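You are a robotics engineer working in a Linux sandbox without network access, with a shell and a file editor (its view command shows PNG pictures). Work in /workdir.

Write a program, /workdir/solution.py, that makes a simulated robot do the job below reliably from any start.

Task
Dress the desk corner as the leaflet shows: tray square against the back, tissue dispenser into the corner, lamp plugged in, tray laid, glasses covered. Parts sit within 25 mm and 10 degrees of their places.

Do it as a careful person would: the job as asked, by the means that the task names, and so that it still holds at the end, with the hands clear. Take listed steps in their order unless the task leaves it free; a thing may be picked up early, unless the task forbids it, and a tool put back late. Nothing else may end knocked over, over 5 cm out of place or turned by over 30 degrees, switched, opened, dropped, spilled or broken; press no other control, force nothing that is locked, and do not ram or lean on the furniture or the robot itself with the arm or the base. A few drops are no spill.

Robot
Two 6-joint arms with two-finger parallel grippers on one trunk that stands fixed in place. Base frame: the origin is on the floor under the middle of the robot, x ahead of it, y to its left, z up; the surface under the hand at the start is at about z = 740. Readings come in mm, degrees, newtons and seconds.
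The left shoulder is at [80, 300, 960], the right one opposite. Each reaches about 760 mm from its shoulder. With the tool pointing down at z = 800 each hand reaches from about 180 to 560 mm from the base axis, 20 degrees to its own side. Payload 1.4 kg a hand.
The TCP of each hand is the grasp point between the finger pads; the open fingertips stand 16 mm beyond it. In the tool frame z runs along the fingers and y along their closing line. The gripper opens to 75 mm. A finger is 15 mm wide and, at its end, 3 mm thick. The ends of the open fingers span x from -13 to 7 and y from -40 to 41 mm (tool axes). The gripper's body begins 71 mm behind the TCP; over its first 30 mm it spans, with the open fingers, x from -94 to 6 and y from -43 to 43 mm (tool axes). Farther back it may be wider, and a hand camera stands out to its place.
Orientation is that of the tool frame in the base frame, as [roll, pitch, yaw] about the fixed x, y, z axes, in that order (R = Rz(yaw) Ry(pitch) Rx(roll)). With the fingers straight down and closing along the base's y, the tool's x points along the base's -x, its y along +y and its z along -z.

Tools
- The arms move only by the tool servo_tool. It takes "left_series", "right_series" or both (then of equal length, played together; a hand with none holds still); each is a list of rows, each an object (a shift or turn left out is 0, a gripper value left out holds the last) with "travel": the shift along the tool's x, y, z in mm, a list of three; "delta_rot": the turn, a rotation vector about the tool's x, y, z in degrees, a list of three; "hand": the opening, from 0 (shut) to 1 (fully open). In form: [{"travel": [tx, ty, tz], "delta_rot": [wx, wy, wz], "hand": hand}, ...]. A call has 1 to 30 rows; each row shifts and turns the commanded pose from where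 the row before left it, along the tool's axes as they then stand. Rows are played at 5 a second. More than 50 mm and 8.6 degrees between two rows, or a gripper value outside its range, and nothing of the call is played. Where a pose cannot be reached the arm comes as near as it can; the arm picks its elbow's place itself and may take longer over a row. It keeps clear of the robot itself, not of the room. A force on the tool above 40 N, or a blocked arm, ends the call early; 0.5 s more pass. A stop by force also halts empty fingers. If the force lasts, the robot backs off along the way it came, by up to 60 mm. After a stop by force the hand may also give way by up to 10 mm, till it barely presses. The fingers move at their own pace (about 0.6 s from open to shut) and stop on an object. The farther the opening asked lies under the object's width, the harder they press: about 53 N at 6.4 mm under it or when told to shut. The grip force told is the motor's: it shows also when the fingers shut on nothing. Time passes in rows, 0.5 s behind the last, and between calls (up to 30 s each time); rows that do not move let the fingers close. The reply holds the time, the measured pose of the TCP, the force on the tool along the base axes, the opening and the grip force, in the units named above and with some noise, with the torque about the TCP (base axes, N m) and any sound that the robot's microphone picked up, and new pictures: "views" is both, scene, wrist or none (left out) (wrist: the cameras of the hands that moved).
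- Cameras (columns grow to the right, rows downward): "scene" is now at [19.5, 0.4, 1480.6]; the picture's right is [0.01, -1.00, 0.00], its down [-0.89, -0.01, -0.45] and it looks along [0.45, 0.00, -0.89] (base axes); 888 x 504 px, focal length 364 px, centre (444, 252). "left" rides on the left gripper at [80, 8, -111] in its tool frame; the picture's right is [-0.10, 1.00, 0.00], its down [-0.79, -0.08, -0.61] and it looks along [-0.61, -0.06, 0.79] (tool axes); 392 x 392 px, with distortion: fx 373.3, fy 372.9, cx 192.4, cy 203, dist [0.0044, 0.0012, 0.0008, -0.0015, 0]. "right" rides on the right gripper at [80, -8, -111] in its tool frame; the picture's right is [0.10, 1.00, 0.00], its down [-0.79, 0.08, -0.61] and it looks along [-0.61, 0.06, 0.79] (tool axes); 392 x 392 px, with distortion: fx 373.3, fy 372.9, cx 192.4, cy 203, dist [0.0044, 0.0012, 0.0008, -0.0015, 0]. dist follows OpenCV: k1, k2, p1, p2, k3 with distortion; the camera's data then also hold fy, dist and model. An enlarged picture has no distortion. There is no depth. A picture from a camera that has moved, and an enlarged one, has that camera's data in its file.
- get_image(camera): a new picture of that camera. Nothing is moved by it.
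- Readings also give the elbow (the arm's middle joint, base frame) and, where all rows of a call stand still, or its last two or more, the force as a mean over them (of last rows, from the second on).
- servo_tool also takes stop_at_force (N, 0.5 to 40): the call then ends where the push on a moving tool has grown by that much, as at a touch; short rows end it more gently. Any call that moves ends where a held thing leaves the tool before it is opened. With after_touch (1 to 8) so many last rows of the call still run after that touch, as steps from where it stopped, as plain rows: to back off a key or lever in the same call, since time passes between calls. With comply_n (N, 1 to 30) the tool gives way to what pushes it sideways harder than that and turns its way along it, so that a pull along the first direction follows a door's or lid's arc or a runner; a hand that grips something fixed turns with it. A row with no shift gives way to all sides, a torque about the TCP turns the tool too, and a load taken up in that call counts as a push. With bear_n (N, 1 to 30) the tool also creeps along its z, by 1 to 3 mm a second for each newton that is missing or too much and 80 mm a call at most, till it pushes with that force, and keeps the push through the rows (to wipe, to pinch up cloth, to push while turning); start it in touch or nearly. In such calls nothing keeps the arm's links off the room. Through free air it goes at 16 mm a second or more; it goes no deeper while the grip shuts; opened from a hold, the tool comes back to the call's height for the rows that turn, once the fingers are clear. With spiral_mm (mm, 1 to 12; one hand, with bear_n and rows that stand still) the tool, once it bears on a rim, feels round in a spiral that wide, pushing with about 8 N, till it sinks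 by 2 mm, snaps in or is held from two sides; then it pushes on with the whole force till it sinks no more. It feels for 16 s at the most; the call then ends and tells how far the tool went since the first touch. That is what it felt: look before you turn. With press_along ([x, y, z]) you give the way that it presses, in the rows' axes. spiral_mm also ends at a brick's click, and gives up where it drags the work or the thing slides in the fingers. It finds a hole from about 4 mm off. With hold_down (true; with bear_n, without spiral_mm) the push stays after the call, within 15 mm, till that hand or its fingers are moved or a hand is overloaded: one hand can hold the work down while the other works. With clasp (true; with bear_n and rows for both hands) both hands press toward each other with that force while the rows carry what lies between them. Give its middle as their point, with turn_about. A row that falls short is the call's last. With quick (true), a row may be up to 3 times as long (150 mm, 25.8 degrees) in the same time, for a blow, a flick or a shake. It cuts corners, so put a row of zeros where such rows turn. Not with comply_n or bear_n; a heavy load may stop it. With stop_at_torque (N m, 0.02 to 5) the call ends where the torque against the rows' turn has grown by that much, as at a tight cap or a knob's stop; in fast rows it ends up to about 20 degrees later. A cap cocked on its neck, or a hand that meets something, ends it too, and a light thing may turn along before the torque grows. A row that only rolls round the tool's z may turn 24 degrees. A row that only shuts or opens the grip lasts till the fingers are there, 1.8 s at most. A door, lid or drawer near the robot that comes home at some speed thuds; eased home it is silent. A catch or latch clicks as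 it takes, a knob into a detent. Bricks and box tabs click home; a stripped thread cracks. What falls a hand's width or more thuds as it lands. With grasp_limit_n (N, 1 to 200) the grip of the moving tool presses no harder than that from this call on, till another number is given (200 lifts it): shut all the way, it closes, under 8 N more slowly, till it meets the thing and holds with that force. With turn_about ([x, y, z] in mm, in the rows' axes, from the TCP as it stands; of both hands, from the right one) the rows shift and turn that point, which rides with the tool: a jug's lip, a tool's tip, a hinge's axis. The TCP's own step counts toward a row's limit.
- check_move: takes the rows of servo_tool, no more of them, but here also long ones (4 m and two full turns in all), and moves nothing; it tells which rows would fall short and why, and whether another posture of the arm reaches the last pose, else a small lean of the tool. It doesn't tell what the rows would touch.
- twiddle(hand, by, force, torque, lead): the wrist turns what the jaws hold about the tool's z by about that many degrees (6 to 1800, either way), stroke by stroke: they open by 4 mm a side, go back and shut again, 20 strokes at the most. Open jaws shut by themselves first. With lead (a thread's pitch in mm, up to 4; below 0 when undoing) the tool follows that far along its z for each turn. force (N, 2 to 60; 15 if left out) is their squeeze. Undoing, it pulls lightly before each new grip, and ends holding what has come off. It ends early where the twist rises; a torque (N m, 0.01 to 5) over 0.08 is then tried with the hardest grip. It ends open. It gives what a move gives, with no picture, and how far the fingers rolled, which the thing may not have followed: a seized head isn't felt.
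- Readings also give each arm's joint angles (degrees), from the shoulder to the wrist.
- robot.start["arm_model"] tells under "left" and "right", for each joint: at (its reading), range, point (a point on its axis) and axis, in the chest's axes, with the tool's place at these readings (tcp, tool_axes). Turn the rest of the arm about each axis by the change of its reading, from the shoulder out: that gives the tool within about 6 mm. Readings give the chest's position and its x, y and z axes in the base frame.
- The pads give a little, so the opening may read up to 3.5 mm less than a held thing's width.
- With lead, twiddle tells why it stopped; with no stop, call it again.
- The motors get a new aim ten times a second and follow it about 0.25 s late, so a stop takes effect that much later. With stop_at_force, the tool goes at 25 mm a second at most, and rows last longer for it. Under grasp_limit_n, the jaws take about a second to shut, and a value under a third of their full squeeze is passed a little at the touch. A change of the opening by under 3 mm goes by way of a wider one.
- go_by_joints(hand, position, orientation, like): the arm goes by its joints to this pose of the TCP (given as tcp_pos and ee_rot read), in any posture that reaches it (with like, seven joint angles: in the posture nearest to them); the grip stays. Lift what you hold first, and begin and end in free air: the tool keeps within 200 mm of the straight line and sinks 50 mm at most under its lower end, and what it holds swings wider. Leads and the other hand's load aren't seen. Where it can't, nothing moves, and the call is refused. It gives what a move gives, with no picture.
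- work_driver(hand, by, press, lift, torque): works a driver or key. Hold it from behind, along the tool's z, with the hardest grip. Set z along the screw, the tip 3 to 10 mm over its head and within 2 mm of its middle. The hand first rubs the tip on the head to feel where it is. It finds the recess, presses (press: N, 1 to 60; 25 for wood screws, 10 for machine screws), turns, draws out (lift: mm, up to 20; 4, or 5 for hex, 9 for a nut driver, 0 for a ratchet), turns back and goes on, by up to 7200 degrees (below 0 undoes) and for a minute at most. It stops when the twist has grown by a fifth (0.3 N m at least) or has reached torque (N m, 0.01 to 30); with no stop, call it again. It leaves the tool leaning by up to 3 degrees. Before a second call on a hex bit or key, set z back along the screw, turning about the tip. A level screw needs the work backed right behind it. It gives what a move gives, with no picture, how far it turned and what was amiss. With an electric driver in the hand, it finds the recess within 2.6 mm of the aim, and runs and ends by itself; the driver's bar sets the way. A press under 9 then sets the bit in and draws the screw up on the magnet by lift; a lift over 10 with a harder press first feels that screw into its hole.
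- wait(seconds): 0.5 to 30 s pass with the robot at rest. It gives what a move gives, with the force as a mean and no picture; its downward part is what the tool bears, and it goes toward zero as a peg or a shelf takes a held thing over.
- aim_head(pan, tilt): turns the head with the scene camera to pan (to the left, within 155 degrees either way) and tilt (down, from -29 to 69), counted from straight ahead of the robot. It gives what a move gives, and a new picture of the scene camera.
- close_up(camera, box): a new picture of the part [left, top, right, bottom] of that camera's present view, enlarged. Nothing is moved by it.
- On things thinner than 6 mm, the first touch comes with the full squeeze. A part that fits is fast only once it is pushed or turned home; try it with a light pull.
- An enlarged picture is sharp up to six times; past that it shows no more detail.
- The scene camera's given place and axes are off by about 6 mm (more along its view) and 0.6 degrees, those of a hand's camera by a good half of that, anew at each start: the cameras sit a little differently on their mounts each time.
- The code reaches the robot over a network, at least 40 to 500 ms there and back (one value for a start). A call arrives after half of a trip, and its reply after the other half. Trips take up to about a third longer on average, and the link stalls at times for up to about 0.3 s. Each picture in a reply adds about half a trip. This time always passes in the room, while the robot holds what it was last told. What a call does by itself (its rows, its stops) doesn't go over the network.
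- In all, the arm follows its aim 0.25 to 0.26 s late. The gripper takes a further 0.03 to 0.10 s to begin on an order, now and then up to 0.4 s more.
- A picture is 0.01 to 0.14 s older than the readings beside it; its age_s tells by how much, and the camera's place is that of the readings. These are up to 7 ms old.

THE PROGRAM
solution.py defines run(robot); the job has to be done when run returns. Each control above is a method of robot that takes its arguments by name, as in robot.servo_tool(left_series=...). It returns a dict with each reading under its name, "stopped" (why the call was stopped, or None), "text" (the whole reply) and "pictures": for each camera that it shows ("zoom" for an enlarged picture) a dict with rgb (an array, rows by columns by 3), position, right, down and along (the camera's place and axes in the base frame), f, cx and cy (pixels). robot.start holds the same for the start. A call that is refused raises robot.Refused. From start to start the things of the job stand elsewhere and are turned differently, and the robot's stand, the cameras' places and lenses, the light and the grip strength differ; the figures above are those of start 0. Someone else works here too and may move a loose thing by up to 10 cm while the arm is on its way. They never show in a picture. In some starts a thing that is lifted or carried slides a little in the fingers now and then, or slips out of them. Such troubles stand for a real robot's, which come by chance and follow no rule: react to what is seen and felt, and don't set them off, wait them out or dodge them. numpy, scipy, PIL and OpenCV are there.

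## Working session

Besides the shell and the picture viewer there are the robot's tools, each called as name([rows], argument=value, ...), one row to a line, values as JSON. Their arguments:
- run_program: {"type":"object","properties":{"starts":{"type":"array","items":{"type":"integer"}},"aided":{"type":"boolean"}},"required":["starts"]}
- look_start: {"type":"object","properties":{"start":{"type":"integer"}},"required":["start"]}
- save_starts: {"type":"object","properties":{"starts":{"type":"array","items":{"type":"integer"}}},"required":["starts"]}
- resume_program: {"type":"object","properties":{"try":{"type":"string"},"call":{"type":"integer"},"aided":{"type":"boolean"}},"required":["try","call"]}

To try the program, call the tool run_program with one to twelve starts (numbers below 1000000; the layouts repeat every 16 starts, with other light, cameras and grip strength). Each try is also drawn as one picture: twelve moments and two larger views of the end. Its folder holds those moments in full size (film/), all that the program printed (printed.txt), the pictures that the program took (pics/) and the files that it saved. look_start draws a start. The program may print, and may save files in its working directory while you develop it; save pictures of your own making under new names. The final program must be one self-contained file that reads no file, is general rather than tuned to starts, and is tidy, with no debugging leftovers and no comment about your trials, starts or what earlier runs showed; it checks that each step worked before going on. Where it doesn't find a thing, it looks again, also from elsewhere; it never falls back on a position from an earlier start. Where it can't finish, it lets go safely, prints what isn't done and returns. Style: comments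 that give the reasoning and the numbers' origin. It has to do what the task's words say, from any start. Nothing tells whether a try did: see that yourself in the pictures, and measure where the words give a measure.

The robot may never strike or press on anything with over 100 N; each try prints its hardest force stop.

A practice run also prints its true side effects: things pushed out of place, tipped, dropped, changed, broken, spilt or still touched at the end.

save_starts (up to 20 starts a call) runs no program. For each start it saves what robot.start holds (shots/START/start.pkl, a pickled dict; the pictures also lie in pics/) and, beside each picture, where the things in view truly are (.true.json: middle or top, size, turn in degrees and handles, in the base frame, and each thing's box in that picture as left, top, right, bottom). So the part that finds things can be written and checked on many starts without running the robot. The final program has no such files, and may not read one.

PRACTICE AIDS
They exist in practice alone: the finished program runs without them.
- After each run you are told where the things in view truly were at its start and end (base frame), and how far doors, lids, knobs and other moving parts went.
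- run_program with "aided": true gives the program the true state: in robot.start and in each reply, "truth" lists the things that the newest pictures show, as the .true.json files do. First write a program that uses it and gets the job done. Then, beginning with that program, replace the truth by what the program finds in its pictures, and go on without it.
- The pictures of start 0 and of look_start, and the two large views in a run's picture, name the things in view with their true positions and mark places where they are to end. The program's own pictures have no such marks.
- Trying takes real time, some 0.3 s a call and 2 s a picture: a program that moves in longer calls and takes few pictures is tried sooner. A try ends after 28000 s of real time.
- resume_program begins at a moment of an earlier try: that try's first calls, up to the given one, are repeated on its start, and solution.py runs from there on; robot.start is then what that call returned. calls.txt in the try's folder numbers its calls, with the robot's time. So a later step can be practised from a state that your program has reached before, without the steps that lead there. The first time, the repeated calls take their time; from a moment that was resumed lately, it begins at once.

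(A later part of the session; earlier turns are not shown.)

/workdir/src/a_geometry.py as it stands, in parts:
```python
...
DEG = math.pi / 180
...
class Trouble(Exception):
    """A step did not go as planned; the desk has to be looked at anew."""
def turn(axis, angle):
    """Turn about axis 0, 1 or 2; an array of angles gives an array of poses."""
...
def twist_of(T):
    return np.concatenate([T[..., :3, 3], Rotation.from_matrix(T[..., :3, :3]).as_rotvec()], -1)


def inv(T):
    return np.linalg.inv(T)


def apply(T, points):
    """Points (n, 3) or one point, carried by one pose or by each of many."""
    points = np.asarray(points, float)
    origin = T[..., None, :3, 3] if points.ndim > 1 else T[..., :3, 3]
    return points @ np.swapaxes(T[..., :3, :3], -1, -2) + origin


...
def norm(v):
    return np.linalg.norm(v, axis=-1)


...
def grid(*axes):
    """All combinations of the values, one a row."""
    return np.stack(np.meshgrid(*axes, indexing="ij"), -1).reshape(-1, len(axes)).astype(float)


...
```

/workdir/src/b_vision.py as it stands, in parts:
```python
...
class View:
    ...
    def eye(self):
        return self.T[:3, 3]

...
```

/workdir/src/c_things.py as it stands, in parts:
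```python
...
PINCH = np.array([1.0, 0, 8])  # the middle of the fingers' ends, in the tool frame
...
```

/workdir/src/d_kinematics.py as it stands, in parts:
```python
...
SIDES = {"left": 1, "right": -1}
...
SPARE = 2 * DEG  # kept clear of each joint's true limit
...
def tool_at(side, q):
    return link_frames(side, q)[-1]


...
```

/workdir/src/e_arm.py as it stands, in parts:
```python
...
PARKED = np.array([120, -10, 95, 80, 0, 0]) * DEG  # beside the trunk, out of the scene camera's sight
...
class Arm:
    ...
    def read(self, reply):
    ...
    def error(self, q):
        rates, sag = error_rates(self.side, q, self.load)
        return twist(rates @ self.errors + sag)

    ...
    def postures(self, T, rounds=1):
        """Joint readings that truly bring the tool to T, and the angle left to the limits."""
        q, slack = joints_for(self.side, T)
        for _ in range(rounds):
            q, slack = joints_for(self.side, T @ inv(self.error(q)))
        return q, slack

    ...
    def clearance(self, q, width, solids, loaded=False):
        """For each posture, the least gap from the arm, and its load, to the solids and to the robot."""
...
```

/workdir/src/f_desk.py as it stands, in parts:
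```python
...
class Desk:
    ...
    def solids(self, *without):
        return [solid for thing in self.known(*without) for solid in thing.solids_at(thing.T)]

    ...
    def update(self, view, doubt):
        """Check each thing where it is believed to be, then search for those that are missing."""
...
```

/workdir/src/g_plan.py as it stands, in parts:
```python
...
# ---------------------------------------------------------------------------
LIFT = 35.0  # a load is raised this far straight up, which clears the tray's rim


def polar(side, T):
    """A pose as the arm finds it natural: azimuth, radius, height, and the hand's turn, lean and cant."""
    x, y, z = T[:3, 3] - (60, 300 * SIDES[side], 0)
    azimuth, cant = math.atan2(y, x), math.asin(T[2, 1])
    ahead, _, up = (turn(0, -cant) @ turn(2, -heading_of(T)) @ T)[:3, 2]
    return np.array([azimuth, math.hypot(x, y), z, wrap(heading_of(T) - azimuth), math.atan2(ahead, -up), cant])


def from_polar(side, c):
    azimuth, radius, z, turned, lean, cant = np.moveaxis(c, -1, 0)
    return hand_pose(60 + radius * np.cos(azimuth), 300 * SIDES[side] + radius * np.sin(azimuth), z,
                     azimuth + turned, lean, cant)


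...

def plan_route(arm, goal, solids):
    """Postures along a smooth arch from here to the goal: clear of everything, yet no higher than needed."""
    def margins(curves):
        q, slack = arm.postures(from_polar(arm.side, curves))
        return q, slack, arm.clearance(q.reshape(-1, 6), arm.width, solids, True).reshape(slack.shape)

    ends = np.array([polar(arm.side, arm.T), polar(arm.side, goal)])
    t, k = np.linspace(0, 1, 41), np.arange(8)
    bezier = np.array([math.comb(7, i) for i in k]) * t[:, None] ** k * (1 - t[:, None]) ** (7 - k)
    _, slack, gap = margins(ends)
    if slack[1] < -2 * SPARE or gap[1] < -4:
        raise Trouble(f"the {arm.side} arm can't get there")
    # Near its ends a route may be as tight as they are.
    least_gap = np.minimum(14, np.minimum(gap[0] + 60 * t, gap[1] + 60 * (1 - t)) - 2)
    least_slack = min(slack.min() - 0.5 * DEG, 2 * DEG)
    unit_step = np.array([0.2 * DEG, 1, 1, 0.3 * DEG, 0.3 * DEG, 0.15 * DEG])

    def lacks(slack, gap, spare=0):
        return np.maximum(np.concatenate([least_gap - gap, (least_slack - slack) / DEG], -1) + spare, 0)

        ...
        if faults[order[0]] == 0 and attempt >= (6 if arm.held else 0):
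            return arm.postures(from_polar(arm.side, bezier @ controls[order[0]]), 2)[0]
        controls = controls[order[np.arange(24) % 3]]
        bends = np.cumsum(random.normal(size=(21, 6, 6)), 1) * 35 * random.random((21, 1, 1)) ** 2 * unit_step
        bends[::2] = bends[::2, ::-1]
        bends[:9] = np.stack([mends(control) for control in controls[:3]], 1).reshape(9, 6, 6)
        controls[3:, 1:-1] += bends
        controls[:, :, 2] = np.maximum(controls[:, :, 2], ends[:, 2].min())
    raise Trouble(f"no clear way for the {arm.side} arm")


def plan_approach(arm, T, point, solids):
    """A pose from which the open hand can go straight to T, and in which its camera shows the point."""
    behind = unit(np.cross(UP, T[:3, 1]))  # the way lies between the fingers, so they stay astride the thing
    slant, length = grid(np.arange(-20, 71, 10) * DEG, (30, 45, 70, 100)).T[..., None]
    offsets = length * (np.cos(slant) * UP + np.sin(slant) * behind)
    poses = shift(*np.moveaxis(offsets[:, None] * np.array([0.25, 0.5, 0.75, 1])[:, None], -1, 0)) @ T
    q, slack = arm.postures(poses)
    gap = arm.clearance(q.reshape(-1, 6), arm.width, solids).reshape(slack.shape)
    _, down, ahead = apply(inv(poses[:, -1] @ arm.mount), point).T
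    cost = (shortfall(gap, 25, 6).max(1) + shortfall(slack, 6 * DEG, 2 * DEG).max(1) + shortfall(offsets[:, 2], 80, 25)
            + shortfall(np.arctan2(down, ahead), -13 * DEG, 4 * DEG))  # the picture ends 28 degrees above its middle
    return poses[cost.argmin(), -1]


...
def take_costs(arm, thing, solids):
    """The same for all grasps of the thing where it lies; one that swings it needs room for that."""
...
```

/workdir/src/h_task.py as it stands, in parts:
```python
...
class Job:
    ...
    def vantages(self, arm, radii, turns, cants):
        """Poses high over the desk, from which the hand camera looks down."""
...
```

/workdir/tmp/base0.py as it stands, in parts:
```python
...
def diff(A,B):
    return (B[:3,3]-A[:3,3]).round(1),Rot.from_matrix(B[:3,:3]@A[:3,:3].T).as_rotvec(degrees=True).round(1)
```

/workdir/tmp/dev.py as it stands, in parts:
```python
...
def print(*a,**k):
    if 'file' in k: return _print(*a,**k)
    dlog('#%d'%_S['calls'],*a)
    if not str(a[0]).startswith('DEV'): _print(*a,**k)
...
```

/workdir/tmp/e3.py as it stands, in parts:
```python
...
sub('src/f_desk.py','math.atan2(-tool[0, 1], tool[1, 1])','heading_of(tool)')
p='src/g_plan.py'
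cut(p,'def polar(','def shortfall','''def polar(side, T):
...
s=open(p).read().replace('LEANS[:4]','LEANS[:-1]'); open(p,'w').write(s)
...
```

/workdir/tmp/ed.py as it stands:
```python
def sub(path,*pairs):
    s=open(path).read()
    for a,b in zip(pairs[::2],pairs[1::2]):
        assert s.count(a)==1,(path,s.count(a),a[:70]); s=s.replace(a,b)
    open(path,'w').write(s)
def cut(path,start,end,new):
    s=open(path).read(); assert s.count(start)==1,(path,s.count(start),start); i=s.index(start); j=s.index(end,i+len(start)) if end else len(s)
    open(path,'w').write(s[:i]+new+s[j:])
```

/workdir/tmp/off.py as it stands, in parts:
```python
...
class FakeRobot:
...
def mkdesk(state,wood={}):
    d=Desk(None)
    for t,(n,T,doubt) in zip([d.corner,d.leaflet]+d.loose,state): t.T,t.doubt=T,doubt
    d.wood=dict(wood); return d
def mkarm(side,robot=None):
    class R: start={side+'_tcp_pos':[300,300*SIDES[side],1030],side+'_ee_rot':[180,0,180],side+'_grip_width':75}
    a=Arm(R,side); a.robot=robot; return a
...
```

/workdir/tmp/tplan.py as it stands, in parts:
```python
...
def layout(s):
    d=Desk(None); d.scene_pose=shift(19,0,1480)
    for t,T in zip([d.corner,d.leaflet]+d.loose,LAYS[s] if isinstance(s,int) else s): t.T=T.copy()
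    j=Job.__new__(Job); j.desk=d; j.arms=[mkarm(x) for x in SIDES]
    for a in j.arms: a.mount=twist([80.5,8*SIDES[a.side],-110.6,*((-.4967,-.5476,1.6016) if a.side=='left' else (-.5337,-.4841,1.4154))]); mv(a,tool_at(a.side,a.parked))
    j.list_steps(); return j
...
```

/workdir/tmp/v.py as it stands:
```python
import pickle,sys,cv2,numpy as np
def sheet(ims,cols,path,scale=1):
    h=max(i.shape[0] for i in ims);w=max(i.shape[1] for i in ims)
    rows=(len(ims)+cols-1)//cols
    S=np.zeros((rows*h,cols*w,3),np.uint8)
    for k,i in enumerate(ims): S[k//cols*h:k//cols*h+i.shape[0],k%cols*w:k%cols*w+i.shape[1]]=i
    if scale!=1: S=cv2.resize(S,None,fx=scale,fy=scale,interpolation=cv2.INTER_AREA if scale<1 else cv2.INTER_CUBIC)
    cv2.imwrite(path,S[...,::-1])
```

```bash
cd /workdir && cat src/d_kinematics.py; grep -n "def gaps" -A22 src/a_geometry.py; nproc
```

```text
# ---------------------------------------------------------------------------
# The arms' kinematics and bulk
# ---------------------------------------------------------------------------
# Joints here: shoulder yaw, shoulder, elbow, wrist pitch, wrist yaw, roll.  Link lengths and
# ranges are those of robot.start["arm_model"], with the zero where the arm points straight up.
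SIDES = {"left": 1, "right": -1}
UPPER_ARM, FOREARM, WRIST, TOOL = 264.0, np.array([-60.0, 0, 245]), 73.8, np.array([44.0, 0, 166.5])
ELBOW_STRAIGHT = math.atan2(-FOREARM[0], FOREARM[2])
SPARE = 2 * DEG  # kept clear of each joint's true limit
JOINT_LOW = np.array([-148, -88, 14, -88, -88, -118]) * DEG
JOINT_HIGH = np.array([148, 118, 175, 88, 88, 118]) * DEG
JOINT_AXES = (2, 1, 1, 1, 0, 2)
STIFFNESS = np.array([80, 80, 80, 10, 10, 10])  # N m a radian: torque readings against command offsets
NO_LOAD = np.zeros(3), np.zeros(3)  # a load is a force in the base frame and its point in the tool frame


def link_frames(side, q):
    """Poses of the arm's foot, of its links and, last, of the tool."""
    q = np.moveaxis(np.asarray(q, float), -1, 0)
    frames = [shift(60, 300 * SIDES[side], 960)]
    for axis, angle, link in zip(JOINT_AXES, q,
                                 ((20, 0, 0), (0, 0, UPPER_ARM), FOREARM, (0, 0, WRIST), (0, 0, 0), TOOL)):
        frames.append(frames[-1] @ turn(axis, angle) @ shift(*link))
    return frames


def tool_at(side, q):
    return link_frames(side, q)[-1]


def joints_for(side, T):
    """Joint angles for tool poses, and the least angle left to a limit (below 0: out of reach)."""
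    wrist = apply(T, -TOOL) - (60, 300 * SIDES[side], 960)
    yaw = np.arctan2(wrist[..., 1], wrist[..., 0])
    R = turn(2, -yaw) @ T
    pitch = np.arctan2(R[..., 0, 2], R[..., 2, 2]) % (2 * math.pi)
    out = norm(wrist[..., :2]) - 20 - WRIST * np.sin(pitch)
    up = wrist[..., 2] - WRIST * np.cos(pitch)
    fore = norm(FOREARM)
    cosine = (out ** 2 + up ** 2 - UPPER_ARM ** 2 - fore ** 2) / (2 * UPPER_ARM * fore)
    bend = np.arccos(np.clip(cosine, -1, 1))
    shoulder = np.arctan2(out, up) - np.arctan2(fore * np.sin(bend), UPPER_ARM + fore * np.cos(bend))
    elbow = bend + ELBOW_STRAIGHT
    q = np.stack([yaw, shoulder, elbow, pitch - shoulder - elbow,
                  -np.arcsin(np.clip(R[..., 1, 2], -1, 1)), np.arctan2(R[..., 1, 0], R[..., 1, 1])], -1)
    # The last 10 degrees of the elbow add only 2 mm of reach, less than the readings are off.
    stretch = 0.7 * (bend - 10 * DEG) - 4 * np.maximum(np.abs(cosine) - 1, 0)
    return q, np.minimum(np.minimum(q - JOINT_LOW, JOINT_HIGH - q).min(-1), stretch)


# Balls (x, y, z, radius) in the tool frame.  A finger's y counts from its pad; its wedge shape
# was measured in hand camera pictures, the gripper's body is as the robot's data give it.
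FINGER_BALLS = np.array([(3, 1.5, 13, 3), (-3, 1.5, 11, 3), (-10, 1.5, 7, 3), (2, 3, 1, 4), (-14, 2, 0, 3),
                         (2, 4, -12, 4.5), (-12, 3, -12, 4), (-26, 2, -12, 3), (-1, 8, -28, 8), (-20, 5, -28, 6),
                         (-40, 3, -28, 4), (-4, 12, -48, 11), (-28, 10, -48, 11), (-55, 8, -50, 9),
                         (-8, 18, -66, 14), (-44, 18, -70, 14), (-80, 18, -70, 14)])
BODY_BALLS = np.array([(x, y, -88, 18) for x in (-78, -44, -10) for y in (-27, 0, 27)]
                      + [(-44, 0, z, 35) for z in (-120, -145, -170)]
                      + [(x, 0, -140, 12) for x in (5, 30, 55, 75)])
CAMERA_BALL = np.array([87, 8, -120, 20])
# Balls in the frames of the forearm (3) and of the wrist (4), whose motor stands out 95 mm ahead.
LINK_BALLS = {3: np.array([(0, 0, z, 42) for z in range(0, -250, -50)]),
              4: np.vstack([(0, 0, 0, 42), (0, 0, -37, 42), grid((-55, -78), (-16, 16), (-20, 16), [18])])}
# What each arm has to avoid of the robot: its body, the head's pole and the other arm, parked.
PARKED_BULK = {sign: box(0, 125, 300 * sign - 65, 300 * sign + 65, 860, 1280, 45) for sign in SIDES.values()}
ROBOT_PARTS = {side: [ROBOT_BODY, box(-90, 30, -50, 50, 860, 1550, 40), PARKED_BULK[-sign]]
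               for side, sign in SIDES.items()}
# What the servo keeps the hand out of, as check_move tells it: the body and the arm's own shoulder.
SERVO_GUARDS = {side: [ROBOT_BODY, cylinder(70, 860, 1040).at(shift(60, 300 * sign))] for side, sign in SIDES.items()}


def hand_balls(side, width):
    finger = FINGER_BALLS + (0, width / 2, 0, 0)
    return np.vstack([finger, finger * (1, -1, 1, 1), BODY_BALLS, CAMERA_BALL * (1, SIDES[side], 1, 1)])


def joint_torques(frames, force, point):
    """Torque (N m) about each joint of a force at a point."""
    return np.stack([(np.cross(point - frame[..., :3, 3], force) * frame[..., :3, axis]).sum(-1) / 1000
                     for frame, axis in zip(frames, JOINT_AXES)], -1)


def load_torques(frames, load):
    return joint_torques(frames, load[0], apply(frames[6], load[1]))


def gravity_torques(frames):
    """Torque of the links' weight; each weight is an estimate, borne by so many joints."""
    at = [frame[..., :3, 3] for frame in frames]
    links = [(11.8, (at[1] + at[2]) / 2, 2), (9.8, (at[2] + at[3]) / 2, 3), (8.3, at[4], 4),
             (6.9, apply(frames[5], 70 * UP), 5)]
    return sum(joint_torques(frames, -weight * UP, point) * (np.arange(6) < count) for weight, point, count in links)


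# The true hand is not where the motors say.  The gap is modelled as small shifts (axes 0 to 2) and
# turns (3 to 5) in the link frames: (frame, axis, typical size).  The last six terms stand for what
# the others miss; they hold only near the posture in which they were seen.  SAG and GIVE are the
# unread turn of each joint for one N m of the arm's weight and of a load.  All of these come from
# comparing readings with hand camera poses.
ERROR_TERMS = [(0, 0, 8.5), (0, 1, 3.5), (0, 2, 2), (0, 3, 0.3 * DEG), (0, 4, 1 * DEG), (0, 5, 0.45 * DEG),
               (1, 2, 0.4), (1, 3, 0.2 * DEG), (1, 4, 0.4 * DEG), (2, 2, 0.6), (2, 4, 0.3 * DEG), (2, 5, 0.4 * DEG),
               (3, 4, 1.8 * DEG), (4, 0, 1.2), (4, 3, 1.3 * DEG), (5, 5, 2.4 * DEG),
               *[(6, axis, 0.9) for axis in range(3)], *[(6, axis, 0.25 * DEG) for axis in range(3, 6)]]
FOOT_TERMS = [1, 2, 6]  # the foot's x, y and turn among an arm's errors, of which the first scales the sag
FOOT_SIZES = np.array([ERROR_TERMS[k - 1][2] for k in FOOT_TERMS])
SAG = np.array([0.053, 0.053, 0.144, 0.32, 0.3, 0.3]) * DEG
GIVE = np.array([0.17, 0.056, 0.056, 0.05, 0.05, 0.05]) * DEG


def error_rates(side, q, load):
    """The tool's twist for one typical size of each error term, and the twist from the sag."""
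    frames = link_frames(side, q)
    back = inv(frames[6])
    seen_from_tool = [back @ frame for frame in frames]

    def rate(frame, axis):
        way, origin = seen_from_tool[frame][..., :3, axis % 3], seen_from_tool[frame][..., :3, 3]
        return np.concatenate([way, 0 * way] if axis < 3 else [np.cross(origin, way), way], -1)

    give = SAG * gravity_torques(frames) + GIVE * load_torques(frames, load)
    sag = sum(rate(joint, 3 + axis) * give[..., joint, None] for joint, axis in enumerate(JOINT_AXES))
    return np.stack([0.2 * sag] + [size * rate(frame, axis) for frame, axis, size in ERROR_TERMS], -1), sag
183:def gaps(solids, centres, radii):
184-    """For each set of balls (centres: set, ball, xyz) the least gap to any of the solids."""
185-    flat = centres.reshape(-1, 3)
186-    reach = FAR + np.max(radii)
187-    best = np.full(len(flat), reach)
188-    low, high = flat.min(0, initial=np.inf) - reach, flat.max(0, initial=-np.inf) + reach
189-    for solid in solids:
190-        if (solid.low < high).all() and (solid.high > low).all():
191-            near = np.flatnonzero(((flat > solid.low - reach) & (flat < solid.high + reach)).all(1))
192-            best[near] = np.minimum(best[near], solid.distance(flat[near]))
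193-    return np.minimum((best.reshape(centres.shape[:2]) - radii).min(1), FAR)
2
```

```bash
cd /workdir && cat > tmp/troute.py <<'E'
import sys,pickle,numpy as np,glob,os,time
sys.path.insert(0,'/workdir/tmp')
from off import *
import off
from collections import defaultdict
def collect():
    out=[]
    for pat in ('050','051','054'):
      for rd in sorted(glob.glob(f'/workdir/runs/{pat}_*')):
        gs=sorted(glob.glob(rd+'/g*.pkl')); G=[pickle.load(open(f,'rb')) for f in gs]
        for g,h,f in zip(G,G[1:],gs):
            a,b=g['arm'],h['arm']
            if a['held'] is not None and a['held']==b['held'] and g['state'][2+a['held']][0]!='tray' and norm((a['reading']-b['reading'])[:2,3])>60:
                out.append(dict(name=os.path.basename(rd)[4:]+'_'+f[-7:-4],state=g['after'],arm=a,goal_q=b['q']))
    pickle.dump(out,open('/workdir/tmp/routes.pkl','wb')); return out
def problem(p):
    d=mkdesk(p['state']); a=mkarm(p['arm']['side']); a.__dict__.update(p['arm']); a.held=d.loose[a.held]
    return d,a,tool_at(a.side,p['goal_q'])@a.error(p['goal_q'])
def bench(planner,sel=slice(None),show=False):
    P=pickle.load(open('/workdir/tmp/routes.pkl','rb'))[sel]; H=defaultdict(list); R={}
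    for p in P:
        d,a,goal=problem(p); t0=time.process_time()
        try: q=planner(a,goal,d.solids(a.held))
        except Trouble as e: print(p['name'],a.held.name,e); continue
        t=time.process_time()-t0
        T=tool_at(a.side,q)@a.error(q); h=(T@a.hold)[:,2,3]-740; st=twist_of(inv(T[:-1])@T[1:]); w=np.maximum(norm(st[:,:3]),7*norm(st[:,3:])/DEG)
        gap=a.clearance(q,a.width,d.solids(a.held),True); tilt=np.arccos(np.clip((T@a.hold)[:,2,2],-1,1))/DEG
        r=(h.max(),(h[1:]*w).sum()/w.sum(),w.sum()/16,gap[8:-8].min(),tilt.max(),t); H[a.held.name].append(r); R[p['name']]=(a.held.name,r,q)
    for k,v in H.items():
        v=np.array(v); print('%-8s'%k[:8],len(v),'max h',np.percentile(v[:,0],[25,50,75,90,100]).round(),'mean h %.0f rows %.0f'%tuple(v[:,1:3].mean(0)),'gap',np.percentile(v[:,3],[0,10,50]).round(),'tilt',np.percentile(v[:,4],[50,90,100]).round(),'cpu %.1f/%.1f'%(v[:,5].mean(),v[:,5].max()))
    return R
if __name__=='__main__':
    if not os.path.exists('/workdir/tmp/routes.pkl'): print(len(collect()))
    pickle.dump(bench(plan_route),open('/workdir/tmp/routes_base.pkl','wb'))
E
time python3 tmp/troute.py
```

```text
246
lamp     37 max h [ 39. 118. 170. 201. 219.] mean h 96 rows 37 gap [18. 21. 30.] tilt [ 5. 10. 14.] cpu 0.9/1.3
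bottle   54 max h [ 49.  73. 113. 131. 200.] mean h 71 rows 31 gap [17. 22. 28.] tilt [ 2.  7. 10.] cpu 1.2/1.7
remote   38 max h [ 95. 211. 216. 218. 220.] mean h 135 rows 52 gap [17. 26. 37.] tilt [ 1.  6. 14.] cpu 1.1/1.8
tumbler  50 max h [ 48.  70.  74.  81. 169.] mean h 61 rows 38 gap [24. 26. 31.] tilt [ 2.  8. 11.] cpu 1.2/1.8
cover    48 max h [116. 120. 139. 141. 145.] mean h 109 rows 46 gap [22. 26. 31.] tilt [ 3.  5. 11.] cpu 1.1/1.6
tissue d 19 max h [ 38.  46. 128. 208. 212.] mean h 67 rows 19 gap [17. 22. 30.] tilt [ 3.  7. 13.] cpu 1.1/1.5
real	4m51.650s
user	4m50.039s
sys	0m0.752s
```

```bash
cd /workdir && cat > tmp/newroute.py <<'E'
from troute import *
def plan_new(arm, goal, solids, HS=25, POL=6, KEEP=(8,8,6,4,3)):
    ends = np.array([polar(arm.side, arm.T), polar(arm.side, goal)])
    t, k = np.linspace(0, 1, 41), np.arange(8)
    bezier = np.array([math.comb(7, i) for i in k]) * t[:, None] ** k * (1 - t[:, None]) ** (7 - k)
    unit_step = np.array([0.2 * DEG, 1, 1, 0.3 * DEG, 0.3 * DEG, 0.15 * DEG])
    def margins(curves):
        q, slack = arm.postures(from_polar(arm.side, curves))
        return q, slack / DEG, arm.clearance(q.reshape(-1, 6), arm.width, solids, True).reshape(slack.shape)
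    _, slack, gap = margins(ends)
    if slack[1] < -2 * SPARE / DEG or gap[1] < -4:
        raise Trouble(f"the {arm.side} arm can't get there")
    near = np.minimum(gap[0] + 60 * t, gap[1] + 60 * (1 - t))
    least_gap, least_slack = np.minimum(14, near - 2), min(slack.min() - 0.5, 2)
    good_gap = np.minimum(30, np.minimum(gap[0] + 150 * t, gap[1] + 150 * (1 - t)))
    low = ends[:, 2].min()

    def flaws(curves):
        """Numbers whose squares add up to each curve's cost, and whether it can be used at all."""
        q, slack, gap = margins(curves)
        lacks = np.maximum([least_gap - gap + 2, least_slack - slack + 0.5, (good_gap - gap) / 4, (8 - slack) / 3], 0)
        steps = np.gradient(q, t, axis=1)
        parts = [*lacks]
        if arm.held:
            parts += [(curves[..., 2] - low) / HS, *np.moveaxis((curves[..., 4:] - ends[1, 4:]) / (8 * DEG), -1, 0)]
        ok = (gap >= least_gap).all(1) & (slack >= least_slack).all(1) & (np.abs(np.diff(q, axis=1)).max((1, 2)) < 25 * DEG)
        return np.stack(parts, -1), ok
    # smoothness: speed along the curve in unit steps
    D = np.diff(bezier, axis=0) * 40 / 400
    def cost_of(controls):
        r, ok = flaws(bezier @ controls)
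        return (r ** 2).sum((1, 2)) + ((D @ controls / unit_step) ** 2).sum((1, 2)), ok
    def bends(control):
        r = flaws(bezier @ control + np.vstack([0 * unit_step, np.diag(unit_step)])[:, None])[0]
        J = np.einsum("ti,jtm->tmij", bezier[:, 1:-1], r[1:] - r[0]).reshape(-1, 36)
        J = np.vstack([J, np.kron(D[:, 1:-1], np.eye(6))])
        r = np.r_[r[0].ravel(), (D @ control / unit_step).ravel()]
        out = np.repeat(control[None], 4, 0)
        for o, damping in zip(out[1:], (0.0003, 0.005, 0.08)):
            o[1:-1] -= np.linalg.solve(J.T @ J + damping * np.eye(36), J.T @ r).reshape(6, 6) * unit_step
        out[..., 2] = np.maximum(out[..., 2], low)
        return out
    controls = []
    for rise, back, lean in np.vstack([grid((0, 45, 100, 190), (-40, 0, 70, 150), [0]), grid((100, 190), (0, 70), [0.3])]):
        inner = ends + (0, -back, 0, 0, lean, 0)
        inner[:, 2] = ends[:, 2].max() + rise
        controls.append([ends[0], *np.repeat(inner, 3, 0), ends[1]])
    controls = np.array(controls); cost, ok = cost_of(controls)
    for attempt in range(30):
        if ok.any() and attempt >= (POL if arm.held else 0):
            return arm.postures(from_polar(arm.side, bezier @ controls[np.where(ok, cost, np.inf).argmin()]), 2)[0]
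        if attempt == 0:  # the best of each height
            rises = controls[:, 1, 2]
            pick = [np.flatnonzero(rises == z)[cost[rises == z].argsort()[:2]] for z in np.unique(rises)]
            pick = np.concatenate(pick)
        else:
            pick = cost.argsort()[:KEEP[min(attempt, len(KEEP) - 1)]]
        trials = np.array([bends(c) for c in controls[pick]])
        cost, ok = [a.reshape(len(pick), -1) for a in cost_of(trials.reshape(-1, 8, 6))]
        b = cost.argmin(1); i = np.arange(len(pick))
        controls, cost, ok = trials[i, b], cost[i, b], ok[i, b]
    raise Trouble(f"no clear way for the {arm.side} arm")
if __name__=='__main__':
    kw=eval(sys.argv[1]) if len(sys.argv)>1 else {}
    R=bench(lambda a,g,s:plan_new(a,g,s,**kw),slice(0,None,3))
    B=pickle.load(open('/workdir/tmp/routes_base.pkl','rb'))
    print([(n,R[n][0][:3],int(B[n][1][0]),int(R[n][1][0])) for n in R if max(B[n][1][0],R[n][1][0])>150])
E
cd tmp; (time python3 newroute.py "dict(HS=50)" > o1.txt 2>&1 &) ; time python3 newroute.py "dict(HS=25)"; sleep 5; cat o1.txt
```

```text
lamp     12 max h [ 46.  88.  91.  92. 125.] mean h 58 rows 30 gap [18. 20. 25.] tilt [ 1.  6. 11.] cpu 3.0/3.5
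bottle   18 max h [48. 49. 49. 49. 51.] mean h 42 rows 24 gap [26. 28. 29.] tilt [1. 2. 4.] cpu 3.5/4.6
tumbler  16 max h [49. 49. 53. 54. 54.] mean h 44 rows 32 gap [28. 28. 29.] tilt [1. 2. 2.] cpu 3.5/5.2
tissue d 8 max h [ 34.  34.  36.  83. 193.] mean h 44 rows 11 gap [21. 27. 31.] tilt [ 0.  4. 10.] cpu 3.1/3.5
cover    15 max h [107. 110. 114. 115. 116.] mean h 74 rows 43 gap [21. 24. 26.] tilt [2. 5. 6.] cpu 3.5/4.2
remote   13 max h [ 36.  88.  90.  91. 195.] mean h 60 rows 50 gap [19. 21. 25.] tilt [4. 7. 8.] cpu 3.3/4.2
[('start49_069', 'rem', 214, 86), ('start40_048', 'rem', 181, 35), ('start41_013', 'tis', 211, 192), ('start41_075', 'rem', 216, 88), ('start43_028', 'lam', 201, 85), ('start52_063', 'tum', 169, 53), ('start53_067', 'rem', 215, 89), ('start57_072', 'rem', 204, 35), ('start59_060', 'rem', 204, 194), ('start60_050', 'lam', 219, 90), ('start60_072', 'rem', 211, 87), ('start61_056', 'rem', 216, 89), ('start62_028', 'lam', 199, 124), ('start62_054', 'rem', 194, 87), ('start63_047', 'rem', 216, 90), ('start65_057', 'rem', 215, 90)]
lamp     12 max h [ 46.  93.  96. 118. 194.] mean h 64 rows 30 gap [25. 26. 28.] tilt [0. 2. 5.] cpu 3.0/3.7
bottle   18 max h [49. 49. 49. 50. 50.] mean h 43 rows 24 gap [28. 28. 29.] tilt [1. 2. 3.] cpu 3.2/3.9
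tumbler  16 max h [49. 52. 54. 54. 55.] mean h 44 rows 32 gap [27. 28. 29.] tilt [1. 2. 2.] cpu 3.5/5.0
tissue d 8 max h [ 34.  34.  36.  85. 200.] mean h 46 rows 10 gap [22. 27. 30.] tilt [0. 2. 6.] cpu 3.2/3.8
cover    15 max h [115. 116. 117. 118. 118.] mean h 82 rows 42 gap [27. 28. 29.] tilt [1. 3. 3.] cpu 3.5/4.7
remote   13 max h [36. 91. 93. 94. 95.] mean h 59 rows 50 gap [26. 26. 27.] tilt [2. 3. 5.] cpu 3.4/4.7
[('start49_069', 'rem', 214, 94), ('start40_048', 'rem', 181, 35), ('start41_013', 'tis', 211, 199), ('start41_075', 'rem', 216, 91), ('start43_028', 'lam', 201, 119), ('start52_063', 'tum', 169, 53), ('start53_067', 'rem', 215, 90), ('start57_072', 'rem', 204, 35), ('start59_060', 'rem', 204, 90), ('start60_050', 'lam', 219, 92), ('start60_072', 'rem', 211, 92), ('start61_056', 'rem', 216, 94), ('start62_028', 'lam', 199, 194), ('start62_054', 'rem', 194, 90), ('start63_047', 'rem', 216, 93), ('start65_057', 'rem', 215, 93)]
real	4m37.619s
user	4m35.658s
sys	0m0.164s

real	4m43.730s
user	4m39.596s
sys	0m0.144s
```

```bash
cd /workdir && cp -r src tmp/src_bak_054 && cat > tmp/newroute.py <<'E'
from troute import *
def plan_new(arm, goal, solids):
    """Postures along a smooth arch from here to the goal: clear of everything, yet no higher than needed."""
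    def margins(curves):
        q, slack = arm.postures(from_polar(arm.side, curves))
        return q, slack / DEG, arm.clearance(q.reshape(-1, 6), arm.width, solids, True).reshape(slack.shape)

    ends = np.array([polar(arm.side, arm.T), polar(arm.side, goal)])
    t, k = np.linspace(0, 1, 41), np.arange(8)
    bezier = np.array([math.comb(7, i) for i in k]) * t[:, None] ** k * (1 - t[:, None]) ** (7 - k)
    _, slack, gap = margins(ends)
    if slack[1] < -2 * SPARE / DEG or gap[1] < -4:
        raise Trouble(f"the {arm.side} arm can't get there")
    # Near its ends a route may be as tight as they are.
    least_gap, good_gap = [np.minimum(most, np.minimum(gap[0] + rate * t, gap[1] + rate * (1 - t)) - 2)
                           for most, rate in ((14, 60), (30, 150))]
    least_slack, lowest = min(slack.min() - 0.5, 2), ends[:, 2].min()
    unit_step = np.array([0.2 * DEG, 1, 1, 0.3 * DEG, 0.3 * DEG, 0.15 * DEG])  # each moves the hand by 1 mm or so
    stride = np.diff(bezier, axis=0) / 10

    def flaws(curves):
        """For each point of each curve, numbers whose squares are its cost; and which curves are usable."""
        q, slack, gap = margins(curves)
        usable = ((gap >= least_gap) & (slack >= least_slack)).all(1)
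        parts = [*np.maximum([2 * (least_gap + 1.5 - gap), 4 * (least_slack + 0.4 - slack),
                              (good_gap - gap) / 4, (8 - slack) / 3], 0)]
        if arm.held:  # a load is kept upright, and low, so that it has not far to fall
            parts += [(curves[..., 2] - lowest) / 40, *np.moveaxis(curves[..., 4:] - ends[1, 4:], -1, 0) / (8 * DEG)]
        return np.stack(parts, -1), usable & (np.abs(np.diff(q, axis=1)).max((1, 2)) < 25 * DEG)

    def judge(arches):
        parts, usable = flaws(bezier @ arches.reshape(-1, 8, 6))
        costs = (parts ** 2).sum((1, 2)) + np.where(usable, 0, UNUSABLE)
        return costs.reshape(arches.shape[:2]) + ((stride @ arches / unit_step) ** 2).sum((2, 3))

    def bends(arch):
        """The arch itself, and Gauss-Newton steps from it, from bold to timid."""
        parts = flaws(bezier @ arch + np.vstack([0 * unit_step, np.diag(unit_step)])[:, None])[0]
        J = np.vstack([np.einsum("ti,jtm->tmij", bezier[:, 1:-1], parts[1:] - parts[0]).reshape(-1, 36),
                       np.kron(stride[:, 1:-1], np.eye(6))])
        slope, bent = J.T @ np.r_[parts[0].ravel(), (stride @ arch / unit_step).ravel()], np.array([arch] * 4)
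        for new, damping in zip(bent[1:], (0.0005, 0.01, 0.2)):
            new[1:-1] -= np.linalg.solve(J.T @ J + damping * np.eye(36), slope).reshape(6, 6) * unit_step
        bent[..., 2] = np.maximum(bent[..., 2], lowest)
        return bent

    drafts = []
    for rise, back, lean in grid((0, 45, 100, 190), (-40, 0, 70, 150), (0, 0.3)):
        inner = ends + (0, -back, 0, 0, lean, 0)
        inner[:, 2] = ends[:, 2].max() + rise
        drafts.append([ends[0], *np.repeat(inner, 3, 0), ends[1]])
    drafts, heights = np.reshape(drafts, (4, -1, 8, 6)), np.arange(4)
    draft_costs = judge(drafts)
    for ranked in draft_costs.argsort().T[:6]:  # the best draft of each height is bent, then the next best
        arches, costs = drafts[heights, ranked], draft_costs[heights, ranked]
        for count in range(9):
            if costs.min() < UNUSABLE and count >= (5 if arm.held else 0):
                STAT.append((count,)); return arm.postures(from_polar(arm.side, bezier @ arches[costs.argmin()]), 2)[0]
            bent = np.array([bends(arch) for arch in arches])
            costs = judge(bent)
            arches, costs = bent[heights, costs.argmin(1)], costs.min(1)
    raise Trouble(f"no clear way for the {arm.side} arm")
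UNUSABLE=1e6; STAT=[]
if __name__=='__main__':
    R=bench(plan_new,slice(int(sys.argv[1]),None,3))
    B=pickle.load(open('/workdir/tmp/routes_base.pkl','rb'))
    print([(n,R[n][0][:3],int(B[n][1][0]),int(R[n][1][0])) for n in R if R[n][1][0]>125])
E
cd tmp; (time python3 newroute.py 1 > o1.txt 2>&1 &) ; time python3 newroute.py 0; sleep 5; cat o1.txt
```

```text
lamp     12 max h [ 46.  93.  96. 156. 191.] mean h 67 rows 30 gap [23. 24. 26.] tilt [1. 4. 7.] cpu 1.9/2.6
bottle   18 max h [49. 49. 50. 50. 58.] mean h 43 rows 24 gap [27. 28. 29.] tilt [1. 2. 3.] cpu 2.3/3.0
tumbler  16 max h [49. 52. 54. 54. 55.] mean h 44 rows 32 gap [28. 28. 29.] tilt [1. 2. 2.] cpu 2.3/2.6
tissue d 8 max h [ 35.  36.  41.  88. 196.] mean h 44 rows 12 gap [15. 25. 30.] tilt [ 1.  4. 11.] cpu 2.0/2.6
cover    15 max h [112. 114. 116. 117. 117.] mean h 80 rows 42 gap [22. 26. 27.] tilt [2. 3. 4.] cpu 2.1/2.6
remote   13 max h [ 85.  92.  94. 108. 193.] mean h 66 rows 51 gap [17. 21. 26.] tilt [3. 6. 7.] cpu 2.2/3.0
[('start41_013', 'tis', 211, 195), ('start43_028', 'lam', 201, 191), ('start59_060', 'rem', 204, 193), ('start62_028', 'lam', 199, 162)]
lamp     11 max h [ 91.  93.  94.  99. 115.] mean h 66 rows 34 gap [18. 21. 25.] tilt [ 1.  2. 10.] cpu 2.0/2.4
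remote   13 max h [ 49.  91.  94.  99. 203.] mean h 65 rows 44 gap [16. 23. 26.] tilt [2. 3. 7.] cpu 2.1/2.8
cover    17 max h [112. 115. 116. 116. 117.] mean h 81 rows 39 gap [25. 26. 29.] tilt [2. 4. 5.] cpu 2.2/2.8
tumbler  16 max h [50. 53. 54. 55. 56.] mean h 46 rows 32 gap [26. 27. 29.] tilt [1. 2. 2.] cpu 2.3/2.8
tissue d 7 max h [ 36.  41. 116. 191. 191.] mean h 60 rows 18 gap [19. 21. 31.] tilt [ 1.  8. 10.] cpu 2.3/2.6
bottle   18 max h [ 48.  49.  50.  87. 112.] mean h 48 rows 25 gap [26. 28. 29.] tilt [1. 2. 3.] cpu 2.4/2.9
[('start41_037', 'tis', 205, 191), ('start46_057', 'rem', 220, 202), ('start57_016', 'tis', 204, 190)]
real	3m5.354s
user	3m1.711s
sys	0m0.131s

real	3m7.046s
user	3m5.015s
sys	0m0.142s
```

```bash
cd /workdir && sed -i 's|(good_gap - gap) / 4|(good_gap - gap) / 3|' tmp/newroute.py && cat > tmp/tfree.py <<'E'
from newroute import *
import newroute
part=int(sys.argv[1]); rng=np.random.default_rng(part)
runs=sorted(glob.glob('/workdir/runs/05[014]_*'))[part::2]
res=[]; t00=time.time()
for rd in runs:
    gs=sorted(glob.glob(rd+'/g*.pkl'))
    if len(gs)>110: gs=gs[:110]
    G=[pickle.load(open(f,'rb')) for f in gs]
    for g,h,f in zip(G,G[1:],gs):
        a,b=g['arm'],h['arm']
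        probs=[]
        if b['held'] is not None: continue
        if a['side']==b['side'] and a['held'] is None and norm((a['reading']-b['reading'])[:2,3])>100: probs.append((b,a['q'],b['q']))
        if norm((a['reading']-b['reading'])[:2,3])>100:
            pk=PARKED*(SIDES[b['side']],1,1,1,1,1); probs+=[(b,pk,b['q']),(b,b['q'],pk)]
        for st,q0,q1 in probs:
            if rng.random()>0.4: continue
            d=mkdesk(h['state']); arm=mkarm(st['side']); arm.__dict__.update(st); arm.q=q0; arm.reading=tool_at(arm.side,q0); goal=tool_at(arm.side,q1)@arm.error(q1)
            out=[]
            for P in (plan_new,plan_route):
                t0=time.process_time()
                try:
                    q=P(arm,goal,d.solids()); gap=arm.clearance(q,arm.width,d.solids()); T=tool_at(arm.side,q); s=twist_of(inv(T[:-1])@T[1:])
                    out+=[gap[8:-8].min(),np.maximum(norm(s[:,:3]),7*norm(s[:,3:])/DEG).sum()/32,time.process_time()-t0]
                except Trouble as e: out+=[np.nan,np.nan,time.process_time()-t0]; print(f[-20:],P.__name__,e,flush=True)
            res.append(out)
    if time.time()-t00>480: break
res=np.array(res); print(len(res),'bent',sum(c[0]>0 for c in STAT)); print('gap new',np.nanpercentile(res[:,0],[0,2,10,50]),'old',np.nanpercentile(res[:,3],[0,2,10,50])); print('rows',np.nanmean(res[:,[1,4]],0),'cpu',res[:,[2,5]].mean(0),res[:,[2,5]].max(0))
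E
cd tmp; (python3 tfree.py 1 > o1.txt 2>&1 &) ; time python3 tfree.py 0; sleep 20; cat o1.txt
```

```text
398 bent 34
gap new [26.31 35.39 38.   38.  ] old [19.72 26.23 38.   38.  ]
rows [32.66 32.34] cpu [0.11 0.09] [0.79 0.47]
242 bent 16
gap new [24.78 38.   38.   38.  ] old [23.22 33.65 38.   38.  ]
rows [27.89 27.44] cpu [0.11 0.09] [0.71 0.23]
real	1m27.373s
user	1m28.098s
sys	0m0.774s
```

```bash
cd /workdir && cat > tmp/tfree2.py <<'E'
from newroute import *
from tplan import layout,mv
part=int(sys.argv[1]); rng=np.random.default_rng(part); res=[]; t00=time.time()
for s in range(part,16,2):
    j=layout(s); d=j.desk
    for arm in j.arms:
        poses=list(j.vantages(arm,(230,300,400,470,530),(-100,-60,0,60,100),(-25,0,25)))
        poses=[poses[k] for k in rng.choice(len(poses),8)]
        # grasp approaches of any feasible grasp
        for t in d.loose:
            c,tu=take_costs(arm,t,d.solids(t)); ok=np.flatnonzero(c<15)
            for g in rng.choice(ok,2) if len(ok) else ():
                G=t.grasps[g]; T=t.T@turn(2,tu[g])@G.swing@G.T; poses.append(plan_approach(arm,T,apply(T,PINCH),d.solids(t)))
        poses.append(tool_at(arm.side,arm.parked)@arm.error(arm.parked))
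        for _ in range(30):
            a,b=rng.choice(len(poses),2,replace=False)
            if rng.random()<.3: a=-1
            arm.q=arm.postures(poses[a],2)[0]; arm.reading=tool_at(arm.side,arm.q); goal=poses[b]; out=[]
            for P in (plan_new,plan_route):
                t0=time.process_time()
                try:
                    q=P(arm,goal,d.solids()); gap=arm.clearance(q,arm.width,d.solids()); T=tool_at(arm.side,q); x=twist_of(inv(T[:-1])@T[1:])
                    out+=[gap[8:-8].min(),np.maximum(norm(x[:,:3]),7*norm(x[:,3:])/DEG).sum()/32,time.process_time()-t0]
                except Trouble as e: out+=[np.nan,np.nan,time.process_time()-t0]; print(s,a,b,P.__name__,e,flush=True)
            res.append(out)
res=np.array(res); print(len(res),'bent',sum(c[0]>0 for c in STAT)); print('gap new',np.nanpercentile(res[:,0],[0,2,10,50]),'old',np.nanpercentile(res[:,3],[0,2,10,50])); print('rows',np.nanmean(res[:,[1,4]],0),'cpu',res[:,[2,5]].mean(0),res[:,[2,5]].max(0))
E
cd tmp; (python3 tfree2.py 1 > o1.txt 2>&1 &) ; time python3 tfree2.py 0; sleep 20; cat o1.txt
```

```text
0 -1 8 plan_new the left arm can't get there
0 -1 8 plan_route the left arm can't get there
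0 19 8 plan_new the left arm can't get there
0 19 8 plan_route the left arm can't get there
0 15 8 plan_new the left arm can't get there
0 15 8 plan_route the left arm can't get there
0 3 8 plan_new the right arm can't get there
0 3 8 plan_route the right arm can't get there
14 6 9 plan_new the left arm can't get there
14 6 9 plan_route the left arm can't get there
14 -1 9 plan_new the left arm can't get there
14 -1 9 plan_route the left arm can't get there
480 bent 36
gap new [15.04 25.45 34.21 38.  ] old [15.26 23.64 35.84 38.  ]
rows [27.42 27.12] cpu [0.12 0.09] [0.78 0.38]
9 22 20 plan_new the left arm can't get there
9 22 20 plan_route the left arm can't get there
480 bent 35
gap new [16.31 25.88 34.49 38.  ] old [14.96 25.78 35.68 38.  ]
rows [27.85 27.5 ] cpu [0.12 0.09] [0.83 0.47]
real	1m51.648s
user	1m49.720s
sys	0m0.155s
```

```bash
cd /workdir && cat > tmp/p.py <<'E'
from ed import *
s=open('tmp/newroute.py').read()
new=s[s.index('def plan_new'):s.index('UNUSABLE=1e6')].replace('plan_new','plan_route').replace('STAT.append((count,)); ','')
g=open('src/g_plan.py').read()
g=g[:g.index('def plan_route')]+new+'\n\n'+g[g.index('def plan_approach'):]
g=g.replace("clears the tray's rim\n","clears the tray's rim\nUNUSABLE = 1e6  # the extra cost of a route that is too tight\n")
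open('src/g_plan.py','w').write(g)
E
PYTHONPATH=tmp python3 tmp/p.py; sed -n 1,12p src/g_plan.py; cd tmp; (python3 tplan.py 0 1 2 3 4 5 6 7 > o1.txt 2>&1 &); python3 tplan.py 8 9 10 11 12 13 14 15 > o2.txt; sleep 15; cat o1.txt o2.txt | sed -E 's/ g[0-9]+//g; s/\([0-9-]+,[0-9-]+\)/()/g; s/\[[^]]*\]//g; s/ \| / /g' | cut -c1-260
```

```text
# ---------------------------------------------------------------------------
# Planning
# ---------------------------------------------------------------------------
LIFT = 35.0  # a load is raised this far straight up, which clears the tray's rim
UNUSABLE = 1e6  # the extra cost of a route that is too tight


def polar(side, T):
    """A pose as the arm finds it natural: azimuth, radius, height, and the hand's turn, lean and cant."""
    x, y, z = T[:3, 3] - (60, 300 * SIDES[side], 0)
Traceback (most recent call last):
  File "/workdir/tmp/tplan.py", line 39, in <module>
    for s in map(int,sys.argv): sim(s)
                                    ~~~^^^
  File "/workdir/tmp/tplan.py", line 32, in sim
    try: j.work_on(step)
         ~~~~~~~~~^^^^^^
  File "<string>", line 2084, in work_on
  File "<string>", line 1999, in press_home
  File "/workdir/tmp/tplan.py", line 25, in take
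    way,_=plan_slide(d); c=grasp_costs(arm,tray,,way,d.solids(tray)); n=np.r_.argmax(); tray.T=way; out.append('%s:tray%s n%d c%.0f'%(arm.side.upper(),grasp.T.round(),n,c.max())); raise Done
                                                                                                                                                                                                                ~~~~~~~~~^^
ValueError: zero-size array to reduction operation maximum which has no identityTraceback (most recent call last):
  File "/workdir/tmp/tplan.py", line 39, in <module>
    for s in map(int,sys.argv[1:]): sim(s)
                                    ~~~^^^
  File "/workdir/tmp/tplan.py", line 32, in sim
    try: j.work_on(step)
         ~~~~~~~~~^^^^^^
  File "<string>", line 2084, in work_on
  File "<string>", line 1999, in press_home
  File "/workdir/tmp/tplan.py", line 25, in take
    way,_=plan_slide(d); c=grasp_costs(arm,tray,[grasp],way,d.solids(tray))[0][:,0]; n=np.r_[c,np.inf].argmax(); tray.T=way[n-1]; out.append('%s:tray%s n%d c%.0f'%(arm.side[0].upper(),grasp.T[:2,3].round(),n,c[:n].max())); raise Done
                                                                                                                                                                                                                ~~~~~~~~~^^
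    return umr_maximum(a, axis, None, out, keepdims, initial, where)
ValueError: zero-size array to reduction operation maximum which has no identity
```

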